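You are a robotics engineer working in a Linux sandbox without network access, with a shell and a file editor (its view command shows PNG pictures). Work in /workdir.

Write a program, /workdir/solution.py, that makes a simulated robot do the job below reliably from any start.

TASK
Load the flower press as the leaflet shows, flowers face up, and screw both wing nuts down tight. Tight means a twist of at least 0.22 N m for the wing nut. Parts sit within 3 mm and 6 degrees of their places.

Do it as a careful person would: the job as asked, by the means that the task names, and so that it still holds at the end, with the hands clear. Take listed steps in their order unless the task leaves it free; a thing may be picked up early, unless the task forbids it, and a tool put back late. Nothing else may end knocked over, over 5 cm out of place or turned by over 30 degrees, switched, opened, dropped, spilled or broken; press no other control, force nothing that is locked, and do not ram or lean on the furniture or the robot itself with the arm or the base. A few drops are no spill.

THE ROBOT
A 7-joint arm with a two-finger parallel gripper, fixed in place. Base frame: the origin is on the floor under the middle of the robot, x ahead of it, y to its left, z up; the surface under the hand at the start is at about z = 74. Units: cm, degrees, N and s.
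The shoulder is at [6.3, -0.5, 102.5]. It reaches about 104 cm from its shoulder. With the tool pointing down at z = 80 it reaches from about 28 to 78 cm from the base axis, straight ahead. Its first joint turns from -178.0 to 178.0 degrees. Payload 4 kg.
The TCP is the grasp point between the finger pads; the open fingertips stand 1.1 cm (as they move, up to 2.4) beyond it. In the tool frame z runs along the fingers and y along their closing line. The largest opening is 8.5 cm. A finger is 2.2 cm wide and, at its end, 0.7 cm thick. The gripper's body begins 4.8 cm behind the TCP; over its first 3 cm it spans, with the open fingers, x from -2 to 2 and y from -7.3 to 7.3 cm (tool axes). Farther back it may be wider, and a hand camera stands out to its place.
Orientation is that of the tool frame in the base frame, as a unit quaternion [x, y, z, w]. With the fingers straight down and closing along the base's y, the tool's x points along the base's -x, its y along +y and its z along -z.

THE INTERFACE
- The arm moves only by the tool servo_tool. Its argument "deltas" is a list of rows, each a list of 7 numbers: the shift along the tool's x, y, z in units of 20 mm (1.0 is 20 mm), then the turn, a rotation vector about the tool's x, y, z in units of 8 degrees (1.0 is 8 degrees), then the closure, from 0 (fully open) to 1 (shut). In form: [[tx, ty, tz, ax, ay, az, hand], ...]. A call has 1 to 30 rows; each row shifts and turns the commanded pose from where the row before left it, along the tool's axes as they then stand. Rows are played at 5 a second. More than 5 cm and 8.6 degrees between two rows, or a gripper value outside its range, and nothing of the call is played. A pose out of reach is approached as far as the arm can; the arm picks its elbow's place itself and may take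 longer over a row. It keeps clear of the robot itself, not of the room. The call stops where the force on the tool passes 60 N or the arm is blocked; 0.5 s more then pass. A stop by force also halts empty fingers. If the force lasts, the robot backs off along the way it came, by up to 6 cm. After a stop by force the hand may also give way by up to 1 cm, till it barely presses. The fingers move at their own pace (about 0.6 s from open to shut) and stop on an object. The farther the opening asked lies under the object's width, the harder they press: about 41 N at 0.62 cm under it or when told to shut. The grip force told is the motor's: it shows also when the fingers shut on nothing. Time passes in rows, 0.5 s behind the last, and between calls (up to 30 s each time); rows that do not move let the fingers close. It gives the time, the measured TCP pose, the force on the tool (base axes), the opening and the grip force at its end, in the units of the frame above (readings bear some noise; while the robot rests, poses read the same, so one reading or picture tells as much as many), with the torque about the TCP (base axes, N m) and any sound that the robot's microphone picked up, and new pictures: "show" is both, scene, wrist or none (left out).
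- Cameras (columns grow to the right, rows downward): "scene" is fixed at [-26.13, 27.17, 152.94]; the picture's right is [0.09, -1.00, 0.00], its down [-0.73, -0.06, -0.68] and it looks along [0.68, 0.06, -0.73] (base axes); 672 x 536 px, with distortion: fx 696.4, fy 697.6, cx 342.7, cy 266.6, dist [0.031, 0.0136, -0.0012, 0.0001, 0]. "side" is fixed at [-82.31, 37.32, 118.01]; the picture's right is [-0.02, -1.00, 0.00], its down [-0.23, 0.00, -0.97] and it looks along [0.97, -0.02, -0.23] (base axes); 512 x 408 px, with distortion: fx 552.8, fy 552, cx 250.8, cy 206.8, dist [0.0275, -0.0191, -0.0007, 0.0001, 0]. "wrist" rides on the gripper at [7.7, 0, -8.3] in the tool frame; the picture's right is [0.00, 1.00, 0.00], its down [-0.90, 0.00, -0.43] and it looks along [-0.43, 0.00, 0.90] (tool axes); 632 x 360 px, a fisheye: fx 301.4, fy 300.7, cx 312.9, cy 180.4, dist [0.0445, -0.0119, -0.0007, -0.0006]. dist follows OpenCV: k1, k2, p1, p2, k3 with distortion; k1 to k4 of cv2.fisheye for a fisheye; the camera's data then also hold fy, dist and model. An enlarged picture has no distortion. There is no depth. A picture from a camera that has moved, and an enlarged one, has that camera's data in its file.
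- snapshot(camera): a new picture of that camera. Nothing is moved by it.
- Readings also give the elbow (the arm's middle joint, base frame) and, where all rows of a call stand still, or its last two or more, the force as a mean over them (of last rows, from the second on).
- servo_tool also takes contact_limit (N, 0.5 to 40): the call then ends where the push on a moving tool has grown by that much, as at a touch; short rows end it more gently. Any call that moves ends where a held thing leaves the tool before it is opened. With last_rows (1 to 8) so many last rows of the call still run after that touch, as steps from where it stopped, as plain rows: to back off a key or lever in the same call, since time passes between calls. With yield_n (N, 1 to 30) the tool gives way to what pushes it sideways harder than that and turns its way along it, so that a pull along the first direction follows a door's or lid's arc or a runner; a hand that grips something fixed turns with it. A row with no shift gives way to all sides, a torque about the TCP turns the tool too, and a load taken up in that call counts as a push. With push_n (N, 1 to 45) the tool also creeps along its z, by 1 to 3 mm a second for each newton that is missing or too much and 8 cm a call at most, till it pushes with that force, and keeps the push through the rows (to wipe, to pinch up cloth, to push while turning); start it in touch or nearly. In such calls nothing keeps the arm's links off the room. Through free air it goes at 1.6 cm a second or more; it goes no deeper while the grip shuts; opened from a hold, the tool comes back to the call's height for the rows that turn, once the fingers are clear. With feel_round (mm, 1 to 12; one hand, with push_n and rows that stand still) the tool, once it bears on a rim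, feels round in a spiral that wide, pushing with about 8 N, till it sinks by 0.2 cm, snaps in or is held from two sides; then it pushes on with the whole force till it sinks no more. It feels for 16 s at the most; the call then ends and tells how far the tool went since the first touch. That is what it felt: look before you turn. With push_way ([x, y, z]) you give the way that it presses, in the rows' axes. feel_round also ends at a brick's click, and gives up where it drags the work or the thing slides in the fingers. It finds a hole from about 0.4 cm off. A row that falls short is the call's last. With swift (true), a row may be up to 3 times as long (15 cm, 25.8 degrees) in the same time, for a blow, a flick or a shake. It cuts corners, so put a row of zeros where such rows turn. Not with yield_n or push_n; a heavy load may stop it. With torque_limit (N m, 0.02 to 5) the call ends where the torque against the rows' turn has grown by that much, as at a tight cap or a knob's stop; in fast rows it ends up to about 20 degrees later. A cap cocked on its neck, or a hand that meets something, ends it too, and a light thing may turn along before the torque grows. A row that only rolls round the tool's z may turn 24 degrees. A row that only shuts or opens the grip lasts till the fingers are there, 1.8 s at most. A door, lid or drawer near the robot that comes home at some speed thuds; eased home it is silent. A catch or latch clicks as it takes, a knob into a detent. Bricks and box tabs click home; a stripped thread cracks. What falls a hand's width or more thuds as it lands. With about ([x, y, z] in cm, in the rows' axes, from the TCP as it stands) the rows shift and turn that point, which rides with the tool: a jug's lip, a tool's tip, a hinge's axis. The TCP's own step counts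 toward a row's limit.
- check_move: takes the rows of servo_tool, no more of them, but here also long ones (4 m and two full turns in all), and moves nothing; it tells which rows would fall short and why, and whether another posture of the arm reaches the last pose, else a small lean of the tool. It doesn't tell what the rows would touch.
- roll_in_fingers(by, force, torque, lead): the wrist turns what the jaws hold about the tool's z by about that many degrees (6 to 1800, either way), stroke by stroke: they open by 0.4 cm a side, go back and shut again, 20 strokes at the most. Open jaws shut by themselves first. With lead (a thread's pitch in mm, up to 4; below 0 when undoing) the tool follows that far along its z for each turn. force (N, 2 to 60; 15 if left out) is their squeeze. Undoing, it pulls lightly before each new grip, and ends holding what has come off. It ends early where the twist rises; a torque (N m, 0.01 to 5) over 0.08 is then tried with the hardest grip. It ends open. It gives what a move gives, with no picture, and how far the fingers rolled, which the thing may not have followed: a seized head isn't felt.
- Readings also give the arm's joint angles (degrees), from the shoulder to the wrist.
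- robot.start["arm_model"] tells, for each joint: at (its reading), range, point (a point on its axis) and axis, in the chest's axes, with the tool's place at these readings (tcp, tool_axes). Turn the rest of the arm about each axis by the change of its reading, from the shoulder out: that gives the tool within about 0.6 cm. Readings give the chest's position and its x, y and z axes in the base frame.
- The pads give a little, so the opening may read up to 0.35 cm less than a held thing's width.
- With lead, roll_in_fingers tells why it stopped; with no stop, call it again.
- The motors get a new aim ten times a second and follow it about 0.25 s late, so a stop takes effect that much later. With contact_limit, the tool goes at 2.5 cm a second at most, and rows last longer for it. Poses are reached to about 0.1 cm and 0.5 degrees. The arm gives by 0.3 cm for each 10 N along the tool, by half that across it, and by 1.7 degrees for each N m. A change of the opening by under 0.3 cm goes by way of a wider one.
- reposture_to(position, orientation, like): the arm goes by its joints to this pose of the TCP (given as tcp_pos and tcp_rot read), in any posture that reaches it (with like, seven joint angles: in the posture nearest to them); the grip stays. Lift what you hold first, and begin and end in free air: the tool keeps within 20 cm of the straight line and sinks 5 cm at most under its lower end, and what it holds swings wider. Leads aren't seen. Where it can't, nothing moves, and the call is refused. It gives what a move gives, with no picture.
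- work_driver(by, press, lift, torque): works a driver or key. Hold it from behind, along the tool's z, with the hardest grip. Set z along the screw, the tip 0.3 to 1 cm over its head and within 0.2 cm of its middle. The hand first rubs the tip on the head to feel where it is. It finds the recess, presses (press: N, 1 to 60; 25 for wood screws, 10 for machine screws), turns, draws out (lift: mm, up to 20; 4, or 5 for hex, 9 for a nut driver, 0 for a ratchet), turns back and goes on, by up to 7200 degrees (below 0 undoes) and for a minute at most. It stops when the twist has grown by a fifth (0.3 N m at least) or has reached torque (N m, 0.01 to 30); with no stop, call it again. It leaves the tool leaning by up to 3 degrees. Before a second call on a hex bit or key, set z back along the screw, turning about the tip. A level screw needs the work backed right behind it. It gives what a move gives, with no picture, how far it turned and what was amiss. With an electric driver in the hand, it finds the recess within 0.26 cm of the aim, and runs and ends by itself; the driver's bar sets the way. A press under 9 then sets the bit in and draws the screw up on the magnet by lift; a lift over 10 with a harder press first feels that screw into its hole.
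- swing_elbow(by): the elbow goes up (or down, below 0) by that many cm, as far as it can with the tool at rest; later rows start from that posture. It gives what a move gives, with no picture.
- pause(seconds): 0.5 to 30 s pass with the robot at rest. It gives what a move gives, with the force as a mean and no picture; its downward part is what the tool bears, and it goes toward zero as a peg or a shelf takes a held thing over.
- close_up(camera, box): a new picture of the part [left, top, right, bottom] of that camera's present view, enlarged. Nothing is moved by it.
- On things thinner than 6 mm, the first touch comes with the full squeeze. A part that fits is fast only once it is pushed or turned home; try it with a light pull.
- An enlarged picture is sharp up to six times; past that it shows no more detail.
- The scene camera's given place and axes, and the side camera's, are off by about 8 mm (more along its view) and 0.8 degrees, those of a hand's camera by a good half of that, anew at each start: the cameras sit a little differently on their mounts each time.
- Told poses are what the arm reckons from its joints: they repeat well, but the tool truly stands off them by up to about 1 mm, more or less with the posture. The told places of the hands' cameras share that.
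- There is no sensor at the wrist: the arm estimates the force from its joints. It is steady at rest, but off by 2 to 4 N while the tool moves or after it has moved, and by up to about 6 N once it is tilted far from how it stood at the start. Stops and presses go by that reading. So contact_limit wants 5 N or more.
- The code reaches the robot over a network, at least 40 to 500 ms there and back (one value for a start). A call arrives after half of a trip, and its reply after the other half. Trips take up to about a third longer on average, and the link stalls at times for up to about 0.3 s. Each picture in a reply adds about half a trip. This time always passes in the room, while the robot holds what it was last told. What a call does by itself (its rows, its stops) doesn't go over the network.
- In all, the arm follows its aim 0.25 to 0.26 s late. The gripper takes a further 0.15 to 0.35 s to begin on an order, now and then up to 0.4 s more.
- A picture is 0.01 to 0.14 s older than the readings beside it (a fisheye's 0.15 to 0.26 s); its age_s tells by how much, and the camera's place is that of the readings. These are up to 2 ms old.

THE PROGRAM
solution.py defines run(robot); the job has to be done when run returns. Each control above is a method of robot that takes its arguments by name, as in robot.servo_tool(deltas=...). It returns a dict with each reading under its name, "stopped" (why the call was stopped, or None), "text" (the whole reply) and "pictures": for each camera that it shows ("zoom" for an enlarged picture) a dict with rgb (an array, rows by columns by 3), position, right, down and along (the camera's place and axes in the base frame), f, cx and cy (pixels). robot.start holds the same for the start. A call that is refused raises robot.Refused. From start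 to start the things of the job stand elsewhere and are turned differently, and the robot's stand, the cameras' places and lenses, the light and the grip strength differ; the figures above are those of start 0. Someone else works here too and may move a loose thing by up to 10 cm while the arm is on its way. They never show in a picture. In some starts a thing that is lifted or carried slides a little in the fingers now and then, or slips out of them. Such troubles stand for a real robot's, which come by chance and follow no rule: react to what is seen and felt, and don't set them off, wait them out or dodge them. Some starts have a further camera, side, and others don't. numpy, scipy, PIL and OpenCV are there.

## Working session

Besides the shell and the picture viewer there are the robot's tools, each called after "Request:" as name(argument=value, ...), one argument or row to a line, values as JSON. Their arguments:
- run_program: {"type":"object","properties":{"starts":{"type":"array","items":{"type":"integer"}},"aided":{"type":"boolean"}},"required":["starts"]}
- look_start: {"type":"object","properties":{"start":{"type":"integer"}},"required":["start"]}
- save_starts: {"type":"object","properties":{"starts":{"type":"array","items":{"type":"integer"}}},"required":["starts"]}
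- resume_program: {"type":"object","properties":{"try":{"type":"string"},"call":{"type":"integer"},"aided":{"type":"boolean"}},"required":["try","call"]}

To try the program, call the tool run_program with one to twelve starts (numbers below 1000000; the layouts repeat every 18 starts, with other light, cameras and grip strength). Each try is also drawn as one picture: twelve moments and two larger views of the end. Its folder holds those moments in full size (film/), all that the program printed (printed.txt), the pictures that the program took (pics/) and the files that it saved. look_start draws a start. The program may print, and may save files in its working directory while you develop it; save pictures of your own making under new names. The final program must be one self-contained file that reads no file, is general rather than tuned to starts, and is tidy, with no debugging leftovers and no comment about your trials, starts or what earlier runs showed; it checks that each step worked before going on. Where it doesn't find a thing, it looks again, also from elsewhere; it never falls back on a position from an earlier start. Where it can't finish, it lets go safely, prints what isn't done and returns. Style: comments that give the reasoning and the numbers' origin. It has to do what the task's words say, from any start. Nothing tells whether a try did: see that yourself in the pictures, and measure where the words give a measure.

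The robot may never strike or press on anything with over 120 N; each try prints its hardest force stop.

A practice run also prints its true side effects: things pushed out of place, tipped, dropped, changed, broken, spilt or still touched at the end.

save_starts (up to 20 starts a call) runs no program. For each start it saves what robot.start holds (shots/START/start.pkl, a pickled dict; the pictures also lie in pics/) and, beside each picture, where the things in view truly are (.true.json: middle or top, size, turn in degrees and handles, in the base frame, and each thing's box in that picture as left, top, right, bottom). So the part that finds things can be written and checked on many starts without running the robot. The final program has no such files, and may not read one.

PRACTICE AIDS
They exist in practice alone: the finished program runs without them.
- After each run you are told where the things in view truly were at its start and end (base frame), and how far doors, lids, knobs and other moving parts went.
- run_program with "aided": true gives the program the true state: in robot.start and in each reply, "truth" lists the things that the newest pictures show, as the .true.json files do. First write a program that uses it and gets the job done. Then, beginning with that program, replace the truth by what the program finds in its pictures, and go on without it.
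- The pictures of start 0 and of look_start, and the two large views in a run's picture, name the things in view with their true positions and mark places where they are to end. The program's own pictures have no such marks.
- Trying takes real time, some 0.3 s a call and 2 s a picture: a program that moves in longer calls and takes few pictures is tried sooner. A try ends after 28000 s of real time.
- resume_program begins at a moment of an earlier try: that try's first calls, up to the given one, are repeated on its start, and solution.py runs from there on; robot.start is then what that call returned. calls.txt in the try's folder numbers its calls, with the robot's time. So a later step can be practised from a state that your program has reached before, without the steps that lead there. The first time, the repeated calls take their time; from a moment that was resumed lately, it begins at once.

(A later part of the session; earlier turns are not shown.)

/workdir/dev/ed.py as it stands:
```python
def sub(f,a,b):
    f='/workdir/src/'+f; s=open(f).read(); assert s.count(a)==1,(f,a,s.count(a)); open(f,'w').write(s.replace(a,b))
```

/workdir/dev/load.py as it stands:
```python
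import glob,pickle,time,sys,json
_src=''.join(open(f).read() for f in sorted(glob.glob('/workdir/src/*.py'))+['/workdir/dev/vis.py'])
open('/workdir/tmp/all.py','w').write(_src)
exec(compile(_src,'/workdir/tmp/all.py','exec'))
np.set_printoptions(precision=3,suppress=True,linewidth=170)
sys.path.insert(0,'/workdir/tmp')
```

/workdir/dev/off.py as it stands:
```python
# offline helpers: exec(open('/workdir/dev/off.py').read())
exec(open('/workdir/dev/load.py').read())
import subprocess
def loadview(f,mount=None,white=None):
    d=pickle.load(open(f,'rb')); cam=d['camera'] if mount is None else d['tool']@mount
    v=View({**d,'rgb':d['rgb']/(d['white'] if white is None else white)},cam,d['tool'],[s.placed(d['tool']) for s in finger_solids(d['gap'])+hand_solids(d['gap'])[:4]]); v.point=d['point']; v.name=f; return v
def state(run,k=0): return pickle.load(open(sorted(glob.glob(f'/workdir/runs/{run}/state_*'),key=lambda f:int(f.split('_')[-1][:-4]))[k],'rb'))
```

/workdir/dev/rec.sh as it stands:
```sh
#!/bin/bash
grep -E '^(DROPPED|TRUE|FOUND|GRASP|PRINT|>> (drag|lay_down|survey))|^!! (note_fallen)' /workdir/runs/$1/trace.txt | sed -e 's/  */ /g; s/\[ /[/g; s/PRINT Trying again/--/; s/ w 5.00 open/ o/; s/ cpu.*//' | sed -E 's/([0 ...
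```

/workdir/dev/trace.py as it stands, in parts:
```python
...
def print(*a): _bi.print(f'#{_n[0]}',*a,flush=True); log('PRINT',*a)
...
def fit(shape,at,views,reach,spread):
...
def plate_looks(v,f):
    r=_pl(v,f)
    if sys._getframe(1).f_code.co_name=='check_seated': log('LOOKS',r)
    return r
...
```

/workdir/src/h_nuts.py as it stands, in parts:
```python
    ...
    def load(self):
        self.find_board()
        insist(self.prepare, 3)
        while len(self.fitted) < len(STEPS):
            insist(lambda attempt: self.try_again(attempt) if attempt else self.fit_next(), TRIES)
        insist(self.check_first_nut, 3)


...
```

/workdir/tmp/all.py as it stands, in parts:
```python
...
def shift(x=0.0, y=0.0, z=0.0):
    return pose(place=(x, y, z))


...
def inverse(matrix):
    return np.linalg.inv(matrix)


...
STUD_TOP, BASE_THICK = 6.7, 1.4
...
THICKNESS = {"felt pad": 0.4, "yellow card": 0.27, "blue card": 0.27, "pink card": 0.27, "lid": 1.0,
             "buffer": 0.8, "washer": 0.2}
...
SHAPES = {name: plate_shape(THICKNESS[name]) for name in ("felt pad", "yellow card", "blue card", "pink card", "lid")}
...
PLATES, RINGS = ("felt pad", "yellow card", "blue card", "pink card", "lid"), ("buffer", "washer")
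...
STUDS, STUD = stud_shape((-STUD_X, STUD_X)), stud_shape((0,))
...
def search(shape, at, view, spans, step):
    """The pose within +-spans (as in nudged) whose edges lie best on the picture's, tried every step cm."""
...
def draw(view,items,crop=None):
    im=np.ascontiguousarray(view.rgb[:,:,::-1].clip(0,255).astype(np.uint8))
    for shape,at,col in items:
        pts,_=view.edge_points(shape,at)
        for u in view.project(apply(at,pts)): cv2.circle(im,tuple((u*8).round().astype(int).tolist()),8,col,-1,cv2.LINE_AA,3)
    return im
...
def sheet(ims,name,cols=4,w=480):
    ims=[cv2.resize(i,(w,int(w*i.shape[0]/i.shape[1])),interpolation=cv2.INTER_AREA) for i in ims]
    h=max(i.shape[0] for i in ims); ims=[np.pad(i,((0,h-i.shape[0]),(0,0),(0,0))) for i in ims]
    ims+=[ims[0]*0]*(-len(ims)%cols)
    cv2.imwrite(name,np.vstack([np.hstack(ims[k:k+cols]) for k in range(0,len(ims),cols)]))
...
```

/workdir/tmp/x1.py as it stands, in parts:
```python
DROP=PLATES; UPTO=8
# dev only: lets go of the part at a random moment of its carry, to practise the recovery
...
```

```bash
cd /workdir
dev/rec.sh 018_start23 | grep -v 'GRASP.*tilt 180.0 roll' | head -44 | cut -c1-130; sed -n '/>> drag_clear/,/!! take/p' runs/018_start19/trace.txt | head -7 | sed -e "s/, /,/g; s/  */ /g" | cut -c1-170
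```

```text
DROPPED felt pad 8 11 [-0.0 -0.0 8.5] yaw -0.1 tilt 0.3
--: the felt pad has slipped from the fingers.
TRUE felt pad [-5.4 -1.9 3.1] yaw 4.0 tilt 56
!! note_fallen: the felt pad is not in sight
DROPPED yellow card 4 12 [11.2 -4.8 8.5] yaw 0.0 tilt 0.1
--: the arm stopped short (None).
TRUE yellow card [14.8 -6.8 1.1] yaw 0.0 tilt 7
FOUND yellow card [14.8 -6.7 1. ] 885] yaw -0.1 tilt 7.8 [121, 133]
GRASP yellow card o 6.1 tool [13.2 -6.9 2.4] yaw -179.6 tilt 173.6 roll -118 in hand [-1.5 -0. 1.6] yaw -180.0 tilt 175.3 next 0.0
DROPPED felt pad 12 12 [-0.0 0.0 8.7] yaw 0.1 tilt 0.2
--: the felt pad has slipped from the fingers.
TRUE felt pad [0.1 -0. 2.7] yaw 0.0 tilt 7
TRUE felt pad [-5.6 -3.3 1.7] yaw -1.0 tilt 0
TRUE felt pad [-0.1 -0. 2. ] yaw 0.0 tilt 7
FOUND felt pad [0.1 -0. 2.6] .429] yaw 0.2 tilt 7.0 [174, 186]
GRASP felt pad o 6.1 tool [0.0 0.1 4.4] yaw -179.7 tilt 172.9 roll -103 in hand [0. 0. 2.0] yaw 180.0 tilt 180.0 next 0.0
DROPPED felt pad 2 2 [0.0 -0.0 8.6] yaw 0.0 tilt 0.1
--: the felt pad has slipped from the fingers.
DROPPED blue card 7 13 [5.7 -4.4 8.5 ] yaw 0.5 tilt 0.1
--: the arm stopped short (None).
TRUE blue card [9.3 -7.4 1.2] yaw 2.0 tilt 7
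FOUND blue card [9.4 -7.4 1.1] .976] yaw 2.4 tilt 6.7 [221, 233]
GRASP blue card o 6.1 tool [9.5 -7.4 2.6] yaw -177.5 tilt 173.2 roll -117 in hand [0. 0. 1.6] yaw -180.0 tilt 180.0 next 0.0
DROPPED blue card 4 7 [0.0 -0.0 8.6] yaw 0.1 tilt 0.1
--: the blue card has slipped from the fingers.
TRUE blue card [3.4 -2.8 3.1] yaw -9.0 tilt 29
FOUND blue card [3.4 -2.7 3. ] 57] yaw -8.6 tilt 28.9 [250, 262]
GRASP blue card o 6.1 tool [3.2 -3.4 4.3] yaw 168.5 tilt 151.6 roll -96 in hand [0.0 0. 1.6] yaw 180.0 tilt 174.2 next 0.0
--: the fingers did not close on the blue card.
>> survey 2
GRASP none [2.8 -3.1 -0.7] yaw -13.9 tilt 5.1
>> drag_clear
--: there was no room to take the blue card.
TRUE blue card [3.3 -3.1 3. ] yaw -14.0 tilt 25
FOUND blue card [3.4 -3.1 2.9] 6] yaw -14.1 tilt 25.0 [320, 332]
GRASP blue card o 6.1 tool [6.2 -4.5 3.9] yaw 165.7 tilt 155.0 roll -97 in hand [3. 0. 1.6] yaw 180.0 tilt 179.7 next 0.0
DROPPED felt pad 3 6 [0.0 0.0 8.7] yaw 0.5 tilt 0.2
--: the felt pad has slipped from the fingers.
TRUE felt pad [-0. 0.1 2.8] yaw 0.0 tilt 10
TRUE felt pad [-2.4 -4. 2. ] yaw 0.0 tilt 46
TRUE felt pad [-0.1 0.1 2.1] yaw 0.0 tilt 10
!! note_fallen: the felt pad is not in sight
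DROPPED felt pad 7 13 [-5.6 -4.4 8.7 ] yaw -0.9 tilt 0.2
--: the arm stopped short (None).
>> drag_clear cpu 91
 #125 t302.6 _play n=1 p[37.19,43.45,98.1] F[1.0,-0.5,0.3] T[0.17,0.01,-0.02] gap 0.0 19.7 j[-46,71,29,80,60] ['mean force: [1.37,-0.63,0.47]']
 #126 t309.0 _play n=28 p[56.81,26.2,80.29] F[0.5,-1.3,1.4] T[0.39,0.04,-0.06] gap 0.0 19.1 j[0,77,0,54,-73] ['mean force: [0.69,-1.14,0.86]']
 #127 t311.8 _play n=11 {'contact_limit': 5} p[56.76,26.21,79.13] F[1.5,-0.2,1.7] T[0.17,0.22,0.09] gap 0.0 19.7 j[0,78,0,52,-73] ['mean force: [1.37,-0.36,1.5]']
 #128 t315.1 _play n=13 {'push_n': 6} p[53.5,27.47,78.42] F[2.5,-3.7,4.7] T[0.33,0.16,0.17] gap 0.0 19.9 j[1,84,0,48,-76] ['mean force: [1.63,-3.49,4.18]']
!! take: there was no room to take the yellow card
>> drag_clear cpu 121
```

```bash
cd /workdir; cat > tmp/a.py <<'E'
exec(open('/workdir/dev/off.py').read())
def near(run,k): return loadview(min(glob.glob(f'runs/{run}/views/*.pkl'),key=lambda f:abs(int(f[-8:-4])-k)))
L=[('018_start19',124),('018_start26',137),('018_start26',175),('018_start26',344),('018_start23',263),('018_start23',310),('018_start23',413),('018_start23',416)]
sheet([draw(near(*a),[]) for a in L],'tmp/m.png',4,400)
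E
python3 tmp/a.py
```

```text
(no output)
```

View /workdir/tmp/m.png

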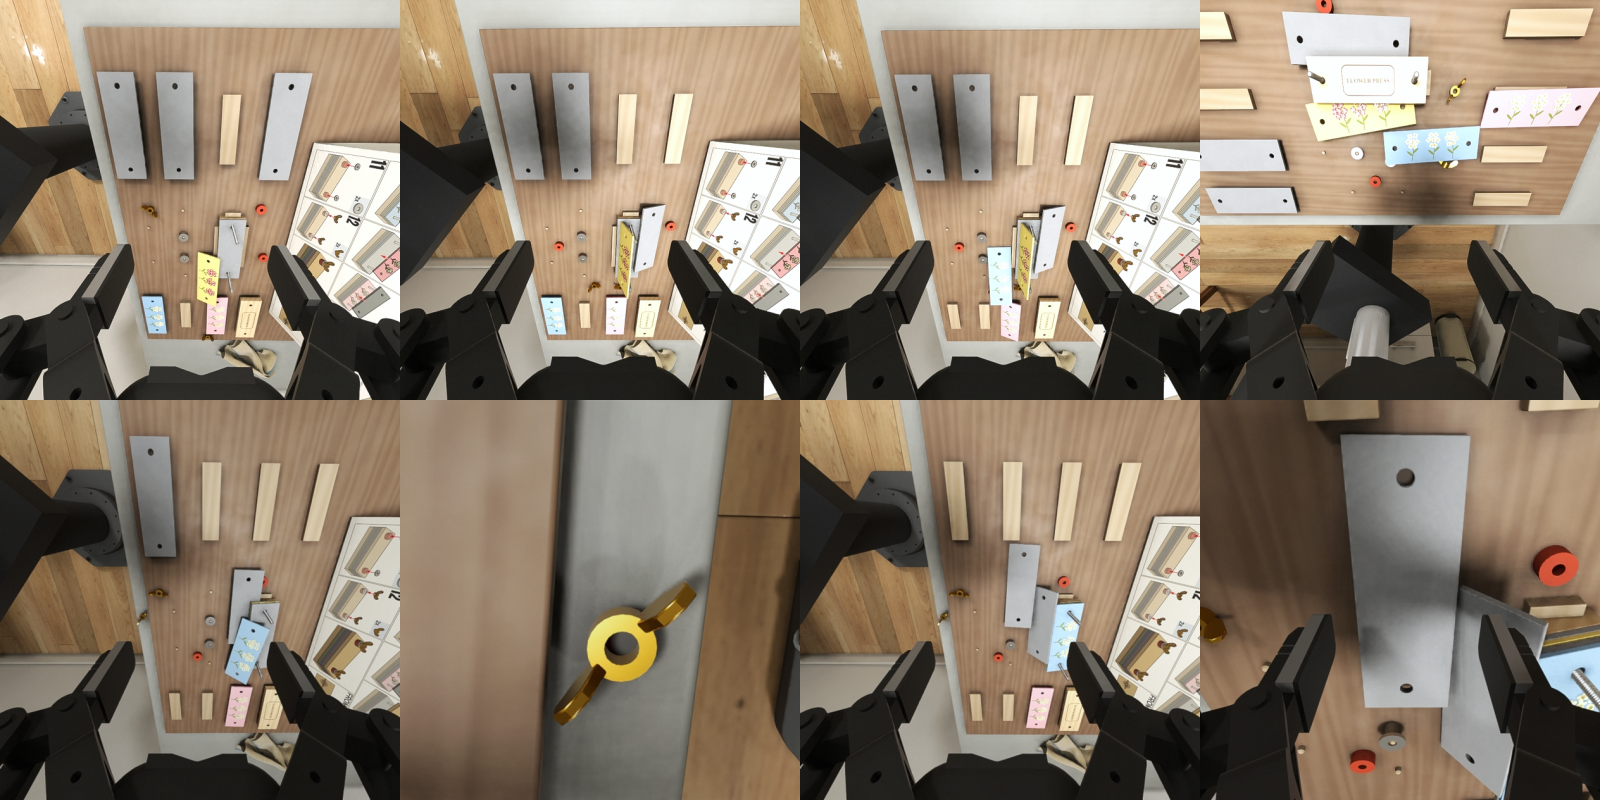

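```bash
cd /workdir; cat > tmp/a.py <<'E'
import re,glob,numpy as np
for f in sorted(glob.glob('runs/01[0-5]*/trace.txt')):
    last=None
    for l in open(f):
        if l.startswith('>> '): last=l.split()[1]
        m=re.match(r'FIT \d+ look_in_hand (.*) share (\S+) .* moved \[(.*)\] \[(.*)\]',l)
        if m and float(m[2])>.7:
            d=np.array(m[3].split(),float); r=np.array(m[4].split(),float)
            if np.linalg.norm(d)>.2 or np.linalg.norm(r)>(3 if 'card' in m[1] or 'felt' in m[1] or 'lid' in m[1] else 8): print(f[5:-10],last,m[1],m[2],d.round(2),r)
E
python3 tmp/a.py | head -30
cat > tmp/b.py <<'E'
exec(open('/workdir/dev/off.py').read())
import re
for run in ('015_start20','015_start23','015_start26','015_start27','018_start26'):
    L=open(f'runs/{run}/trace.txt').read().split('\n'); out=[]
    for i,l in enumerate(L):
        m=re.match(r'>> check_seated (.*) 0 (\d)',l)
        if m and m[1] in PLATES:
            k=[int(re.search(r'#(\d+)',x)[1]) for x in L[i:i+6] if ' look ' in x][0]; ok=not any(x.startswith('!! check') for x in L[i:i+10])
            v=loadview(f'runs/{run}/views/{k:04d}.pkl'); st=max([f for f in glob.glob(f'runs/{run}/state_*') if int(f.split('_')[-1][:-4])<k],key=lambda f:int(f.split('_')[-1][:-4])); s=pickle.load(open(st,'rb'))
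            P,q=fit(STUDS,s['press'],[v],.15,[1,1,1,0,0,5]); h=BASE_THICK+sum(THICKNESS[n] for n,_ in s['fitted'])
            at,q2=fit(SHAPES[m[1]],P@shift(z=h),[v],.15,[1,1,1,1,1,5]); lk=plate_looks(v,at@shift(z=THICKNESS[m[1]]))
            out.append(f"{m[1][:4]}{'' if ok else '!'} q{q:.2f}/{q2:.2f} dz{(inverse(P)@at)[2,3]-h:+.2f}({at[2,3]-s['press'][2,3]-h:+.2f}) b{lk[0]:.1f} p{lk[3]:.2f}")
    print(run,' | '.join(out))
E
python3 tmp/b.py
```

```text
010_start4 thread_on washer 0.77 [-0.17  0.04 -0.24] [ 0.1 -0.1  0. ]
010_start4 thread_on washer 0.77 [0.32 0.01 0.39] [ 0.1 11.6 -0. ]
010_start4 thread_on washer 0.77 [-1.03  0.1  -1.26] [  0.1 -11.9  -0.1]
010_start4 thread_on washer 0.77 [0.41 0.   0.53] [ 0.2 23.5  0.3]
010_start4 thread_on washer 0.79 [ 0.19 -0.02  0.25] [ 0.  -0.3 -0. ]
010_start4 thread_on washer 0.80 [ 0.63 -0.05  0.83] [ 0.1 23.3  0.3]
015_start20 slide_down washer 0.79 [0.74 0.2  0.98] [ 0.2 23.1 -0. ]
015_start20 slide_down washer 0.79 [0.76 0.21 0.98] [ 0.2 11.2 -0. ]
015_start23 thread_on felt pad 0.90 [ 0.03 -0.02 -0.29] [0.5 0.1 0.1]
015_start23 slide_down washer 0.78 [0.28 0.44 0.71] [-0.1 23.7  0.1]
015_start23 slide_down washer 0.78 [0.07 0.13 0.2 ] [-0.2 -0.2  0. ]
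015_start23 slide_down washer 0.71 [0.47 0.68 1.06] [-0.1 35.6 -0.4]
015_start23 slide_down washer 0.71 [0.53 0.78 1.17] [ 0.1 11.6  0. ]
015_start24 thread_on felt pad 0.88 [-0.02  0.07  0.43] [ 2.2  3.9 -0.2]
015_start24 thread_on felt pad 0.88 [ 0.06 -0.02 -0.46] [ 2.3 -4.1 -0.1]
015_start24 thread_on felt pad 0.84 [ 0.13 -0.09 -1.07] [ 2.1 -8.1  0. ]
015_start24 slide_down felt pad 0.74 [-0.02 -0.   -0.44] [-0.5  7.2 -0.1]
015_start24 slide_down felt pad 0.81 [ 0.04 -0.04  0.1 ] [ 0.1 -4.  -0. ]
015_start24 slide_down felt pad 0.72 [-0.02  0.03  0.73] [-0.6  8.1  0. ]
015_start24 slide_down felt pad 0.73 [ 0.06 -0.05 -0.48] [-0.5 -3.9 -0. ]
015_start26 thread_on felt pad 0.88 [ 0.01  0.01 -0.43] [ 0.6 -0.3 -0.2]
015_start26 thread_on felt pad 0.94 [ 0.04 -0.02 -0.42] [ 0.1 -0.8 -0.2]
015_start26 slide_down washer 0.77 [-0.06  0.46  0.67] [ 0.  35.8  0.6]
015_start26 slide_down washer 0.77 [-0.06  0.47  0.67] [-0.1 23.9  0.2]
015_start26 slide_down washer 0.77 [-0.03  0.13  0.21] [-0.1  0.1  0. ]
015_start27 slide_down buffer 0.80 [-0.02  0.2   0.16] [-0.1 12.1  0. ]
015_start27 slide_down buffer 0.79 [-0.01  0.18  0.3 ] [-0.1  0.1 -0. ]
015_start27 slide_down buffer 0.80 [ 0.01 -0.1  -0.01] [ -0.1 -11.9   0. ]
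015_start27 slide_down washer 0.77 [-0.03  0.36  0.56] [ 0.2 23.8  0.1]
015_start27 slide_down washer 0.77 [ 0.07 -0.81 -1.07] [  0.1 -11.6  -0. ]
015_start20 felt q0.79/0.91 dz+0.11(-0.03) b4.8 p0.00 | yell q0.64/0.91 dz-0.06(-0.01) b5.1 p0.10 | felt q0.77/0.94 dz+0.07(+0.03) b4.9 p0.00 | blue! q0.86/0.88 dz-0.23(-0.25) b5.0 p0.00 | blue! q0.81/0.93 dz-0.13(-0.23) b4.9 p0.00 | blue! q0.81/0.92 dz-0.26(-0.25) b4.9 p0.00 | blue q0.93/0.93 dz+0.01(+0.03) b5.1 p0.10 | felt q0.97/0.93 dz+0.10(+0.10) b4.7 p0.00 | pink q0.97/0.94 dz+0.03(+0.00) b5.2 p0.10 | felt q0.97/0.95 dz+0.05(+0.04) b4.9 p0.00 | lid q0.94/0.95 dz-0.01(-0.01) b5.1 p0.06
015_start23 felt q0.91/0.90 dz-0.03(-0.09) b4.7 p0.00 | yell q0.95/0.90 dz+0.02(-0.04) b5.0 p0.10 | felt q0.90/0.91 dz+0.03(-0.00) b4.8 p0.00 | blue q0.87/0.89 dz+0.06(-0.01) b5.0 p0.10 | felt q0.93/0.86 dz+0.05(-0.04) b4.8 p0.00 | pink! q0.85/0.81 dz-0.24(-0.28) b4.8 p0.00 | pink q0.92/0.91 dz+0.06(-0.01) b5.1 p0.10 | felt q0.93/0.86 dz+0.05(-0.01) b4.8 p0.00 | lid q0.90/0.95 dz+0.00(-0.04) b5.1 p0.06
015_start26 felt q0.83/0.89 dz-0.03(-0.06) b5.1 p0.00 | yell q0.82/0.90 dz+0.04(-0.01) b5.2 p0.10 | felt q0.93/0.88 dz+0.01(-0.03) b4.9 p0.00 | blue q0.86/0.96 dz+0.04(-0.01) b5.2 p0.10 | felt q0.94/0.94 dz+0.06(+0.01) b5.0 p0.00 | pink q0.96/0.92 dz+0.04(+0.00) b5.3 p0.10 | felt q0.95/0.89 dz+0.03(+0.01) b5.0 p0.00 | lid q0.95/0.93 dz+0.01(-0.02) b5.3 p0.10
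015_start27 felt q0.90/0.85 dz-0.01(-0.02) b5.1 p0.00 | yell q0.86/0.89 dz+0.06(+0.04) b5.1 p0.10 | felt q0.89/0.89 dz+0.04(+0.01) b5.0 p0.00 | blue q0.88/0.92 dz+0.06(+0.04) b5.2 p0.10 | felt q0.89/0.89 dz+0.04(+0.04) b5.1 p0.00 | pink q0.88/0.91 dz+0.07(+0.04) b5.3 p0.10 | felt q0.90/0.80 dz+0.24(+0.22) b5.0 p0.00 | lid q0.85/0.90 dz+0.03(+0.02) b5.3 p0.04
018_start26 felt! q0.81/0.39 dz-0.09(-0.08) b5.3 p0.04 | felt q0.91/0.92 dz-0.03(-0.04) b5.0 p0.00 | yell q0.82/0.78 dz-0.14(-0.13) b4.7 p0.10 | felt! q0.85/0.37 dz-0.21(-0.22) b5.0 p0.10 | felt q0.94/0.49 dz-0.14(-0.16) b4.8 p0.10 | blue! q0.83/0.39 dz+0.16(+0.18) b5.2 p0.10 | blue! q0.77/0.27 dz+0.04(+0.01) b5.0 p0.10 | blue! q0.77/0.34 dz-0.03(+0.12) b4.9 p0.10 | blue! q0.95/0.93 dz+0.37(+0.33) b5.2 p0.10 | blue! q0.77/0.97 dz+0.26(+0.40) b5.3 p0.10 | blue! q0.85/0.79 dz+0.46(+0.49) b5.3 p0.10 | blue! q0.97/0.93 dz+0.38(+0.35) b5.3 p0.10 | blue! q0.94/0.39 dz+0.09(+0.08) b5.1 p0.10
```

```bash
cd /workdir; wc -l src/*.py; cat src/a_geometry.py src/b_models.py
```

```text
  181 src/a_geometry.py
   94 src/b_models.py
  147 src/c_vision.py
  295 src/d_finding.py
  175 src/e_arm.py
  170 src/f_planning.py
  501 src/g_job.py
  184 src/h_nuts.py
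 1747 total
import contextlib
import functools
import itertools

import cv2
import numpy as np
from scipy.optimize import least_squares, linear_sum_assignment
from scipy.spatial.transform import Rotation

EX, EY, EZ = np.eye(3)


# ---------------------------------------------------------------- poses (4 x 4 matrices, cm and degrees)

def pose(rotation=np.eye(3), place=(0, 0, 0)):
    matrix = np.eye(4)
    matrix[:3, :3], matrix[:3, 3] = rotation, place
    return matrix


def shift(x=0.0, y=0.0, z=0.0):
    return pose(place=(x, y, z))


def turn(axis, degrees):
    return pose(Rotation.from_rotvec(np.radians(degrees) * np.asarray(axis, float)).as_matrix())


def inverse(matrix):
    return np.linalg.inv(matrix)


def apply(matrix, points):
    return np.asarray(points, float) @ matrix[:3, :3].T + matrix[:3, 3]


def unit(vectors):
    return vectors / np.maximum(np.linalg.norm(vectors, axis=-1, keepdims=True), 1e-9)


def wrap(degrees, period=360):
    return (degrees + period / 2) % period - period / 2


def heading(vector):
    return np.degrees(np.arctan2(vector[1], vector[0]))


def angle_between(a, b):
    return np.degrees(np.arccos(np.clip(unit(a) @ unit(b), -1, 1)))


def tilt_of(matrix):
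    return angle_between(matrix[:3, 2], EZ)


def distance(a, b):
    return np.linalg.norm(a[:3, 3] - b[:3, 3])


def level(place, degrees=0.0):
    """An upright frame at the place, its x along the given heading."""
    return shift(*place) @ turn(EZ, degrees)


def levelled(at):
    """A fitted pose, set level if it is so within the fit's noise."""
    return at if tilt_of(at) > 2 else level(at[:3, 3], heading(at[:3, 0]))


def pointing_down(place, degrees):
    """The tool with its fingers straight down and its x (the camera's side) along the given heading."""
    return level(place, degrees) @ turn(EX, 180)


def least_turn(a, b):
    """The smallest turn that takes the direction a to the direction b."""
    return turn(unit(np.cross(a, b)), angle_between(a, b))


# ---------------------------------------------------------------- shapes made of convex prisms

def circle(radius, centre=(0, 0), corners=36):
    angles = np.arange(corners) * 2 * np.pi / corners
    return np.column_stack([np.cos(angles), np.sin(angles)]) * radius + centre


def rectangle(x0, x1, y0, y1):
    return np.array([[x0, y0], [x1, y0], [x1, y1], [x0, y1]], float)


def raised(outline, z):
    return np.column_stack([outline, np.full(len(outline), z)])


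class Prism:
    """A convex outline (anticlockwise) drawn out from z = low to z = high, then set at a pose."""

    def __init__(self, outline, low, high, at=np.eye(4)):
        outline = np.asarray(outline, float)
        self.plan, self.at = (outline, low, high), at
        side = np.roll(outline, -1, axis=0) - outline
        normals = np.vstack([raised(unit(side[:, ::-1] * [1, -1]), 0), -EZ, EZ])
        self.low, self.high = apply(at, raised(outline, low)), apply(at, raised(outline, high))
        self.corners = np.vstack([self.low, self.high])
        self.normals = normals @ at[:3, :3].T
        self.offsets = (self.corners @ self.normals.T).max(axis=0)

    def placed(self, at):
        return Prism(*self.plan, at @ self.at)

    def skin(self, spacing):
        """Points all over the surface, about so far apart."""
        def steps(a, b):
            return np.linspace(a, b, int(np.linalg.norm(b - a, axis=-1).max() / spacing) + 2)

        rings = [0 * self.low + self.low.mean(axis=0), self.low, self.high, 0 * self.high + self.high.mean(axis=0)]
        return np.vstack([steps(p, q)[1:] for a, b in zip(rings, rings[1:]) for ring in steps(a, b)[1:]
                          for p, q in zip(ring, np.roll(ring, 1, axis=0))])

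    def edges(self):
        """Each edge as its two ends and the normals of the two faces that meet there."""
        count = len(self.low)
        for i in range(count):
            j = (i + 1) % count
            yield self.low[i], self.low[j], self.normals[i], self.normals[-2]
            yield self.high[i], self.high[j], self.normals[i], self.normals[-1]
            yield self.low[j], self.high[j], self.normals[i], self.normals[j]

    def crossing(self, points, eye):
        """Where the lines from the points (0) to the eye (1) enter and leave; they miss if enter > leave."""
        rate = (eye - points) @ self.normals.T
        at = (self.offsets - points @ self.normals.T) / np.where(np.abs(rate) < 1e-9, 1e-9, rate)
        return np.where(rate < 0, at, -np.inf).max(axis=1), np.where(rate >= 0, at, np.inf).min(axis=1)

    def hides(self, points, eye):
        enter, leave = self.crossing(points, eye)
        return (enter < leave) & (leave > 1e-3) & (enter < 1)


def box(x0, x1, y0, y1, z0, z1, at=np.eye(4)):
    return Prism(rectangle(x0, x1, y0, y1), z0, z1, at)


class Shape:
    """What a part looks like: its solids, the rims on its flat faces, and points along all their edges.

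    A rim is (centre x, z, radius, +1 or -1 for the way its face looks). use(point) picks the solids' edges
    that show reliably.
    """

    def __init__(self, solids, rims, spacing, use=None):
        self.solids = solids
        samples = []
        for index, solid in enumerate(solids):
            for a, b, first, second in solid.edges():
                count = max(1, round(np.linalg.norm(b - a) / spacing))
                for point in a + np.outer((np.arange(count) + 0.5) / count, b - a):
                    if use is None or use(point):
                        samples.append([*point, *unit(b - a), *first, *second, index])
        for x, z, radius, way in rims:
            for c, s in circle(1, corners=24):
                samples.append([x + radius * c, radius * s, z, -s, c, 0, *way * EZ, *way * EZ, 0])
        samples = np.array(samples)
        self.points, self.tangents, self.first, self.second = np.split(samples[:, :12], 4, axis=1)
        self.owner = samples[:, 12]
        # The facets of a round wall meet at 10 degrees and make no line; a rim has the same face twice.
        meet = (self.first * self.second).sum(axis=1)
        self.sharp = (meet < 0.5) | (meet > 0.9999)
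        self.corners = np.vstack([solid.corners for solid in solids])
        self.middle = (self.corners.min(axis=0) + self.corners.max(axis=0)) / 2
        self.radius = np.linalg.norm(self.corners - self.middle, axis=1).max()

    def seen_from(self, eye):
        """The indices of the edge points that are in sight."""
        sight = eye - self.points
        first, second = (sight * self.first).sum(axis=1) > 0, (sight * self.second).sum(axis=1) > 0
        index = np.flatnonzero((first != second) | (first & second & self.sharp))
        for number, solid in enumerate(self.solids):
            index = index[(self.owner[index] == number) | ~solid.hides(self.points[index], eye)]
        return index


# ---------------------------------------------------------------- the kit, as measured in close-ups
# Each part's frame is in the middle of its underside, with z up through its hole or holes.

STUD_X = 5.9            # the studs, and the holes of all plates, are this far from the middle
STUD_TOP, BASE_THICK = 6.7, 1.4
HUB_RADIUS, HUB_HEIGHT, WING_SPAN = 0.663, 0.805, 3.44
RING_RADIUS = 0.955     # buffers and washers alike
WING = [(0.5, 0.12), (1.19, 0.42), (1.71, 1.12), (1.72, 1.59), (1.39, 1.83), (0.96, 1.68), (0.5, 0.7)]
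THICKNESS = {"felt pad": 0.4, "yellow card": 0.27, "blue card": 0.27, "pink card": 0.27, "lid": 1.0,
             "buffer": 0.8, "washer": 0.2}


def plate_shape(thickness):
    rims = [(x, z, 0.375, way) for x in (-STUD_X, STUD_X) for z, way in ((0, -1), (thickness, 1))]
    return Shape([box(-7.5, 7.5, -2.5, 2.5, 0, thickness)], rims, 0.4)


def ring_shape(thickness, use=None):
    return Shape([Prism(circle(RING_RADIUS), 0, thickness)], [(0, 0, 0.33, -1), (0, thickness, 0.33, 1)],
                 0.15, use=use)


SHAPES = {name: plate_shape(THICKNESS[name]) for name in ("felt pad", "yellow card", "blue card", "pink card", "lid")}
SHAPES["buffer"] = ring_shape(THICKNESS["buffer"])
SHAPES["washer"] = ring_shape(THICKNESS["washer"], use=lambda p: p[2] > 0.19)  # its wall mirrors the wood
SHAPES["wing nut"] = Shape(
    [Prism(circle(HUB_RADIUS), 0, HUB_HEIGHT)]
    + [Prism(WING, -0.135, 0.135, turn(EZ, a) @ turn(EX, 90)) for a in (0, 180)],
    [(0, 0, 0.33, -1), (0, HUB_HEIGHT, 0.33, 1)], 0.11)

PLATES, RINGS = ("felt pad", "yellow card", "blue card", "pink card", "lid"), ("buffer", "washer")
# Log red/green and log green/blue, both less the grey felt's, and the share of the face that has a pattern.
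LOOKS = {"felt pad": (0, 0, 0), "yellow card": (0.07, 0.45, 0.1), "blue card": (-0.2, -0.12, 0.1),
         "pink card": (0.17, -0.03, 0.1), "lid": (0.08, 0.16, 0.05)}


def stud_shape(places):
    """Studs in the press's frame: M6, chamfered to a 4 mm flat. Their upper 1 cm shows over a full stack."""
    return Shape([Prism(circle(0.301, (x, 0)), STUD_TOP - 1, STUD_TOP - 0.11) for x in places],
                 [(x, STUD_TOP, 0.2, 1) for x in places], 0.06, use=lambda p: p[2] > STUD_TOP - 0.99)


STUDS, STUD = stud_shape((-STUD_X, STUD_X)), stud_shape((0,))
PRESS = [box(-7.5, 7.5, -2.5, 2.5, 0, BASE_THICK)] + [Prism(circle(0.3, (x, 0), 8), 0, STUD_TOP) for x in (-STUD_X, STUD_X)]

# The board's frame is on its face under the middle of the press, x along the press, y away from the robot.
TABLE_TOP, BOARD_THICK, RISER_HEIGHT = 74.0, 1.2, 0.8
RISERS = [(x, y) for x in (-22.5, 22.5) for y in (-17.8, -9.8, -1.8, 6.2)]
LEAFLET = box(-21.4, 21.4, 0, 0.3, 0, 31, shift(y=12.4) @ turn(EX, -25))
BOARD = [box(-35, 35, -21.5, 31.5, -BOARD_THICK, 0), LEAFLET,
         box(-5.2, 5.2, -3.4, 3.4, 0, 0.7), box(-8.3, 8.3, -1.6, 1.6, 0, 0.7),              # the fences round the press
         *[box(x - 6, x + 6, y - 1.7, y + 1.7, 0, RISER_HEIGHT) for x, y in RISERS],
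         *[Prism(circle(0.65, (x, -9.5), 8), 0, 1.05) for x in (-2.8, 2.8)],                # the washers' posts
         *[Prism(circle(0.3, (side * x, y), 8), 0, 0.45) for x, y in ((4.6, -16.6), (8.6, -9.6)) for side in (-1, 1)]]


# ---------------------------------------------------------------- the hand, in the tool frame

OPEN = 8.5
# The hand camera as the robot tells it; the true mount is found at each start.
TOLD_MOUNT = shift(7.69, 0, -8.3) @ turn(EY, -25.45) @ turn(EZ, 90)
ACROSS = turn(EZ, 90) @ turn(EX, 90)  # for outlines that are drawn in the tool's y and z


def fingertip(gap):
    """How far the fingertips stand beyond the TCP: they swing on 5.7 cm links (checked by touching the board)."""
    return np.sqrt(5.715 ** 2 - (gap / 2 - 0.6) ** 2) - 3.295


def fingertip_shape(gap):
    """The pads' front end edges as the hand camera sees them: rounding makes them look 0.3 cm short."""
    end = fingertip(gap) - 0.31
    pads = [box(-1.1, 1.1, gap / 2, gap / 2 + 0.65, end - 3.4, end, turn(EZ, a)) for a in (0, 180)]
    return Shape(pads, [], 0.04, use=lambda p: p[0] > 1.09 and p[2] > end - 0.01 and 0.1 < abs(p[1]) - gap / 2 < 0.55)


def finger_solids(gap):
    """The two pads and the fingers' ends behind them."""
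    tip, inner = fingertip(gap), gap / 2
    back = [(inner + 0.2, tip - 4.5), (inner + 2.3, tip - 4.5), (inner + 1.4, tip - 1.2), (inner + 0.75, tip - 0.9),
            (inner + 0.2, tip - 0.9)]
    finger = [box(-1.1, 1.1, inner, inner + 0.72, tip - 3.75, tip), Prism(back, -0.8, 0.8, ACROSS)]
    return finger + [solid.placed(turn(EZ, 180)) for solid in finger]


def hand_solids(gap):
    """The rest, as the side camera shows it: links, palm, wrist, camera, plug, and the arm's own sensor."""
    tip, inner = fingertip(gap), gap / 2
    links = Prism([(0.8, -10.5), (7.3, -9), (7.3, -7), (inner + 2.6, tip - 3.8), (inner + 0.3, tip - 3.8), (0.8, -8)],
                  -1.95, 1.95, ACROSS)
    return [links, links.placed(turn(EZ, 180)), box(-2, 2, -3, 3, -10.5, -4.8), Prism(circle(4.2, corners=10), -35, -10.5),
            box(4, 10.4, -1.7, 1.7, -13, -8.9), box(-5.1, -2.7, -1.7, 1.7, -13.2, -9), box(3.5, 8.7, -4.7, 4.7, -17.7, -14.7)]
```

```bash
cd /workdir; cat src/c_vision.py
```

```text
# ---------------------------------------------------------------- pictures, and shapes fitted to their edges

def sample(image, pixels):
    """The image's values at pixel places that are given as rows by columns by 2."""
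    pixels = pixels.astype(np.float32)
    return cv2.remap(image, pixels[..., 0], pixels[..., 1], cv2.INTER_LINEAR, borderMode=cv2.BORDER_REPLICATE)


class View:
    """A picture without distortion, the pose of its camera, and the solids that may stand in front of things."""

    def __init__(self, picture, camera, tool=None, screens=()):
        self.rgb = picture["rgb"].astype(np.float32)
        self.f, self.centre = picture["f"], np.array([picture["cx"], picture["cy"]])
        self.camera, self.tool, self.screens = camera, tool, list(screens)
        self.size = np.array(self.rgb.shape[1::-1])
        self.contrasts = {}

    @property
    def eye(self):
        return self.camera[:3, 3]

    def project(self, points):
        local = (points - self.eye) @ self.camera[:3, :3]
        return local[..., :2] / np.maximum(local[..., 2:], 0.1) * self.f + self.centre

    def ray(self, pixel):
        return self.camera[:3, :3] @ np.append((np.asarray(pixel) - self.centre) / self.f, 1)

    def on_level(self, pixel, z):
        ray = self.ray(pixel)
        return self.eye + ray * (z - self.eye[2]) / ray[2]

    def pixels_per_cm(self, point):
        return self.f / max((point - self.eye) @ self.camera[:3, 2], 1)

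    def shows(self, points):
        pixels = self.project(points)
        shown = ((pixels > 4) & (pixels < self.size - 5)).all(axis=-1)
        for screen in self.screens:
            shown &= ~screen.hides(points, self.eye)
        return shown

    def contrast(self, blur):
        """Log brightness and two log colour ratios. Colour counts for more, as shadows hardly change it."""
        if blur not in self.contrasts:
            r, g, b = np.moveaxis(np.log(cv2.GaussianBlur(self.rgb, (0, 0), blur) + 25), 2, 0)
            self.contrasts[blur] = np.dstack([(r + g + b) / 3, 2.5 * (r - g), 2.5 * (g - b)])
        return self.contrasts[blur]

    def edge_points(self, shape, at):
        """The shape's edge points that this view shows, and the normals of those edges in the picture."""
        index = shape.seen_from(apply(inverse(at), self.eye))
        index = index[self.shows(apply(at, shape.points[index]))]
        points = shape.points[index]
        along = self.project(apply(at, points + 0.01 * shape.tangents[index])) - self.project(apply(at, points))
        return points, unit(along[:, ::-1] * [1, -1])


def nudged(shape, steps):
    """Poses for rows of (x, y, z in cm, turns about x, y, z in degrees), about the shape's middle."""
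    steps = np.atleast_2d(steps)
    poses = np.tile(np.eye(4), (len(steps), 1, 1))
    poses[:, :3, :3] = Rotation.from_rotvec(np.radians(steps[:, 3:])).as_matrix()
    poses[:, :3, 3] = shape.middle + steps[:, :3] - poses[:, :3, :3] @ shape.middle
    return poses


def moved(poses, points):
    return np.einsum("kij,nj->kni", poses[:, :3, :3], points) + poses[:, None, :3, 3]


def search(shape, at, view, spans, step):
    """The pose within +-spans (as in nudged) whose edges lie best on the picture's, tried every step cm."""
    points, normals = view.edge_points(shape, at)
    if len(points) < 12:
        return at
    strides = [step] * 3 + [np.degrees(step / shape.radius)] * 3
    axes = [np.arange(-int(span / stride), int(span / stride) + 1) * stride for span, stride in zip(spans, strides)]
    poses = at @ nudged(shape, np.array(list(itertools.product(*axes))))
    blur = round(max(1.0, 0.4 * step * view.pixels_per_cm(at[:3, 3])), 1)
    image, scores = view.contrast(blur), []
    for some in np.array_split(poses, len(poses) // 2000 + 1):
        pixels = view.project(moved(some, points))
        change = sample(image, pixels + 1.2 * blur * normals) - sample(image, pixels - 1.2 * blur * normals)
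        scores.append(np.tanh(np.linalg.norm(change, axis=2) / 0.4).mean(axis=1))
    return poses[np.argmax(np.concatenate(scores))]


def edge_offsets(view, pixels, normals, reach):
    """For each pixel, how far along its normal the likeliest edge within reach lies, and how plain that is."""
    steps = np.arange(-np.ceil(reach) - 3, np.ceil(reach) + 3.1, 0.5)
    lines = pixels[:, None] + steps[:, None] * normals[:, None]
    along = (normals[:, ::-1] * [1, -1])[:, None]

    def slope(image):
        profile = sum(sample(image, lines + aside * along) for aside in (-1.5, 0, 1.5)) / 3
        return np.linalg.norm(profile[:, 4:] - profile[:, :-4], axis=2)

    strength, plain, steps = slope(view.contrast(0.8)), slope(view.rgb), steps[2:-2]
    peaks = (strength >= np.roll(strength, 1, axis=1)) & (strength >= np.roll(strength, -1, axis=1))
    merit = peaks * np.sqrt(strength) * np.exp(-0.7 * (steps / reach) ** 2) * (np.abs(steps) <= reach)
    best = merit.argmax(axis=1)
    # The logarithm pulls an edge toward its dark side, so its exact place is taken from the plain values.
    weights = plain ** 3 * (np.abs(steps - steps[best][:, None]) <= 1.5) + 1e-9
    rows = np.arange(len(best))
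    return (weights * steps).sum(axis=1) / weights.sum(axis=1), strength[rows, best] * (merit[rows, best] > 0)


def best_of(fits):
    """Of several (pose, share), the one that fits best."""
    return max(fits, key=lambda entry: entry[1])


def fit(shape, at, views, reach, spread):
    """Draws the shape onto the views' edges from up to reach cm off; spread says how free it is (as in nudged).

    Returns the pose and the share of the shape's edges in sight that were met within about a pixel.
    """
    spread = np.asarray(spread, float)
    probes = nudged(shape, np.vstack([np.zeros(6), np.diag(spread) * 1e-3]))
    total, share = np.zeros(6), 0.0
    for stage in (1, 0.7, 0.5, 0.35, 0.25, 0.15, 0, 0):
        slopes, offsets, weights, limits = [], [], [], []
        for view in views:
            points, normals = view.edge_points(shape, at)
            if len(points):
                pixels = view.project(moved(at @ probes, points))
                limit = max(3.0, stage * reach * view.pixels_per_cm(at[:3, 3]))
                offset, strength = edge_offsets(view, pixels[0], normals, limit)
                slopes.append(((pixels[1:] - pixels[0]) * normals).sum(axis=2).T * 1e3)
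                offsets.append(offset)
                weights.append(np.clip((strength - 0.03) / 0.12, 0, 1))  # grain alone gives about 0.03
                limits.append(np.full(len(points), limit))
        if sum(map(len, offsets)) < 12:
            return at, 0.0
        slopes, offsets, weights, limits = map(np.concatenate, (slopes, offsets, weights, limits))
        step = np.zeros(6)
        for _ in range(5):
            weighted = slopes.T * weights / (1 + ((offsets - slopes @ step) / (0.3 * limits)) ** 2) ** 2
            step = np.linalg.solve(weighted @ slopes + 4 * np.eye(6), weighted @ offsets - 4 * total)
        total += step
        at = at @ nudged(shape, step * spread)[0]
        share = np.mean((np.abs(offsets - slopes @ step) < 1.5) & (weights > 0.25))
    return at, share
```

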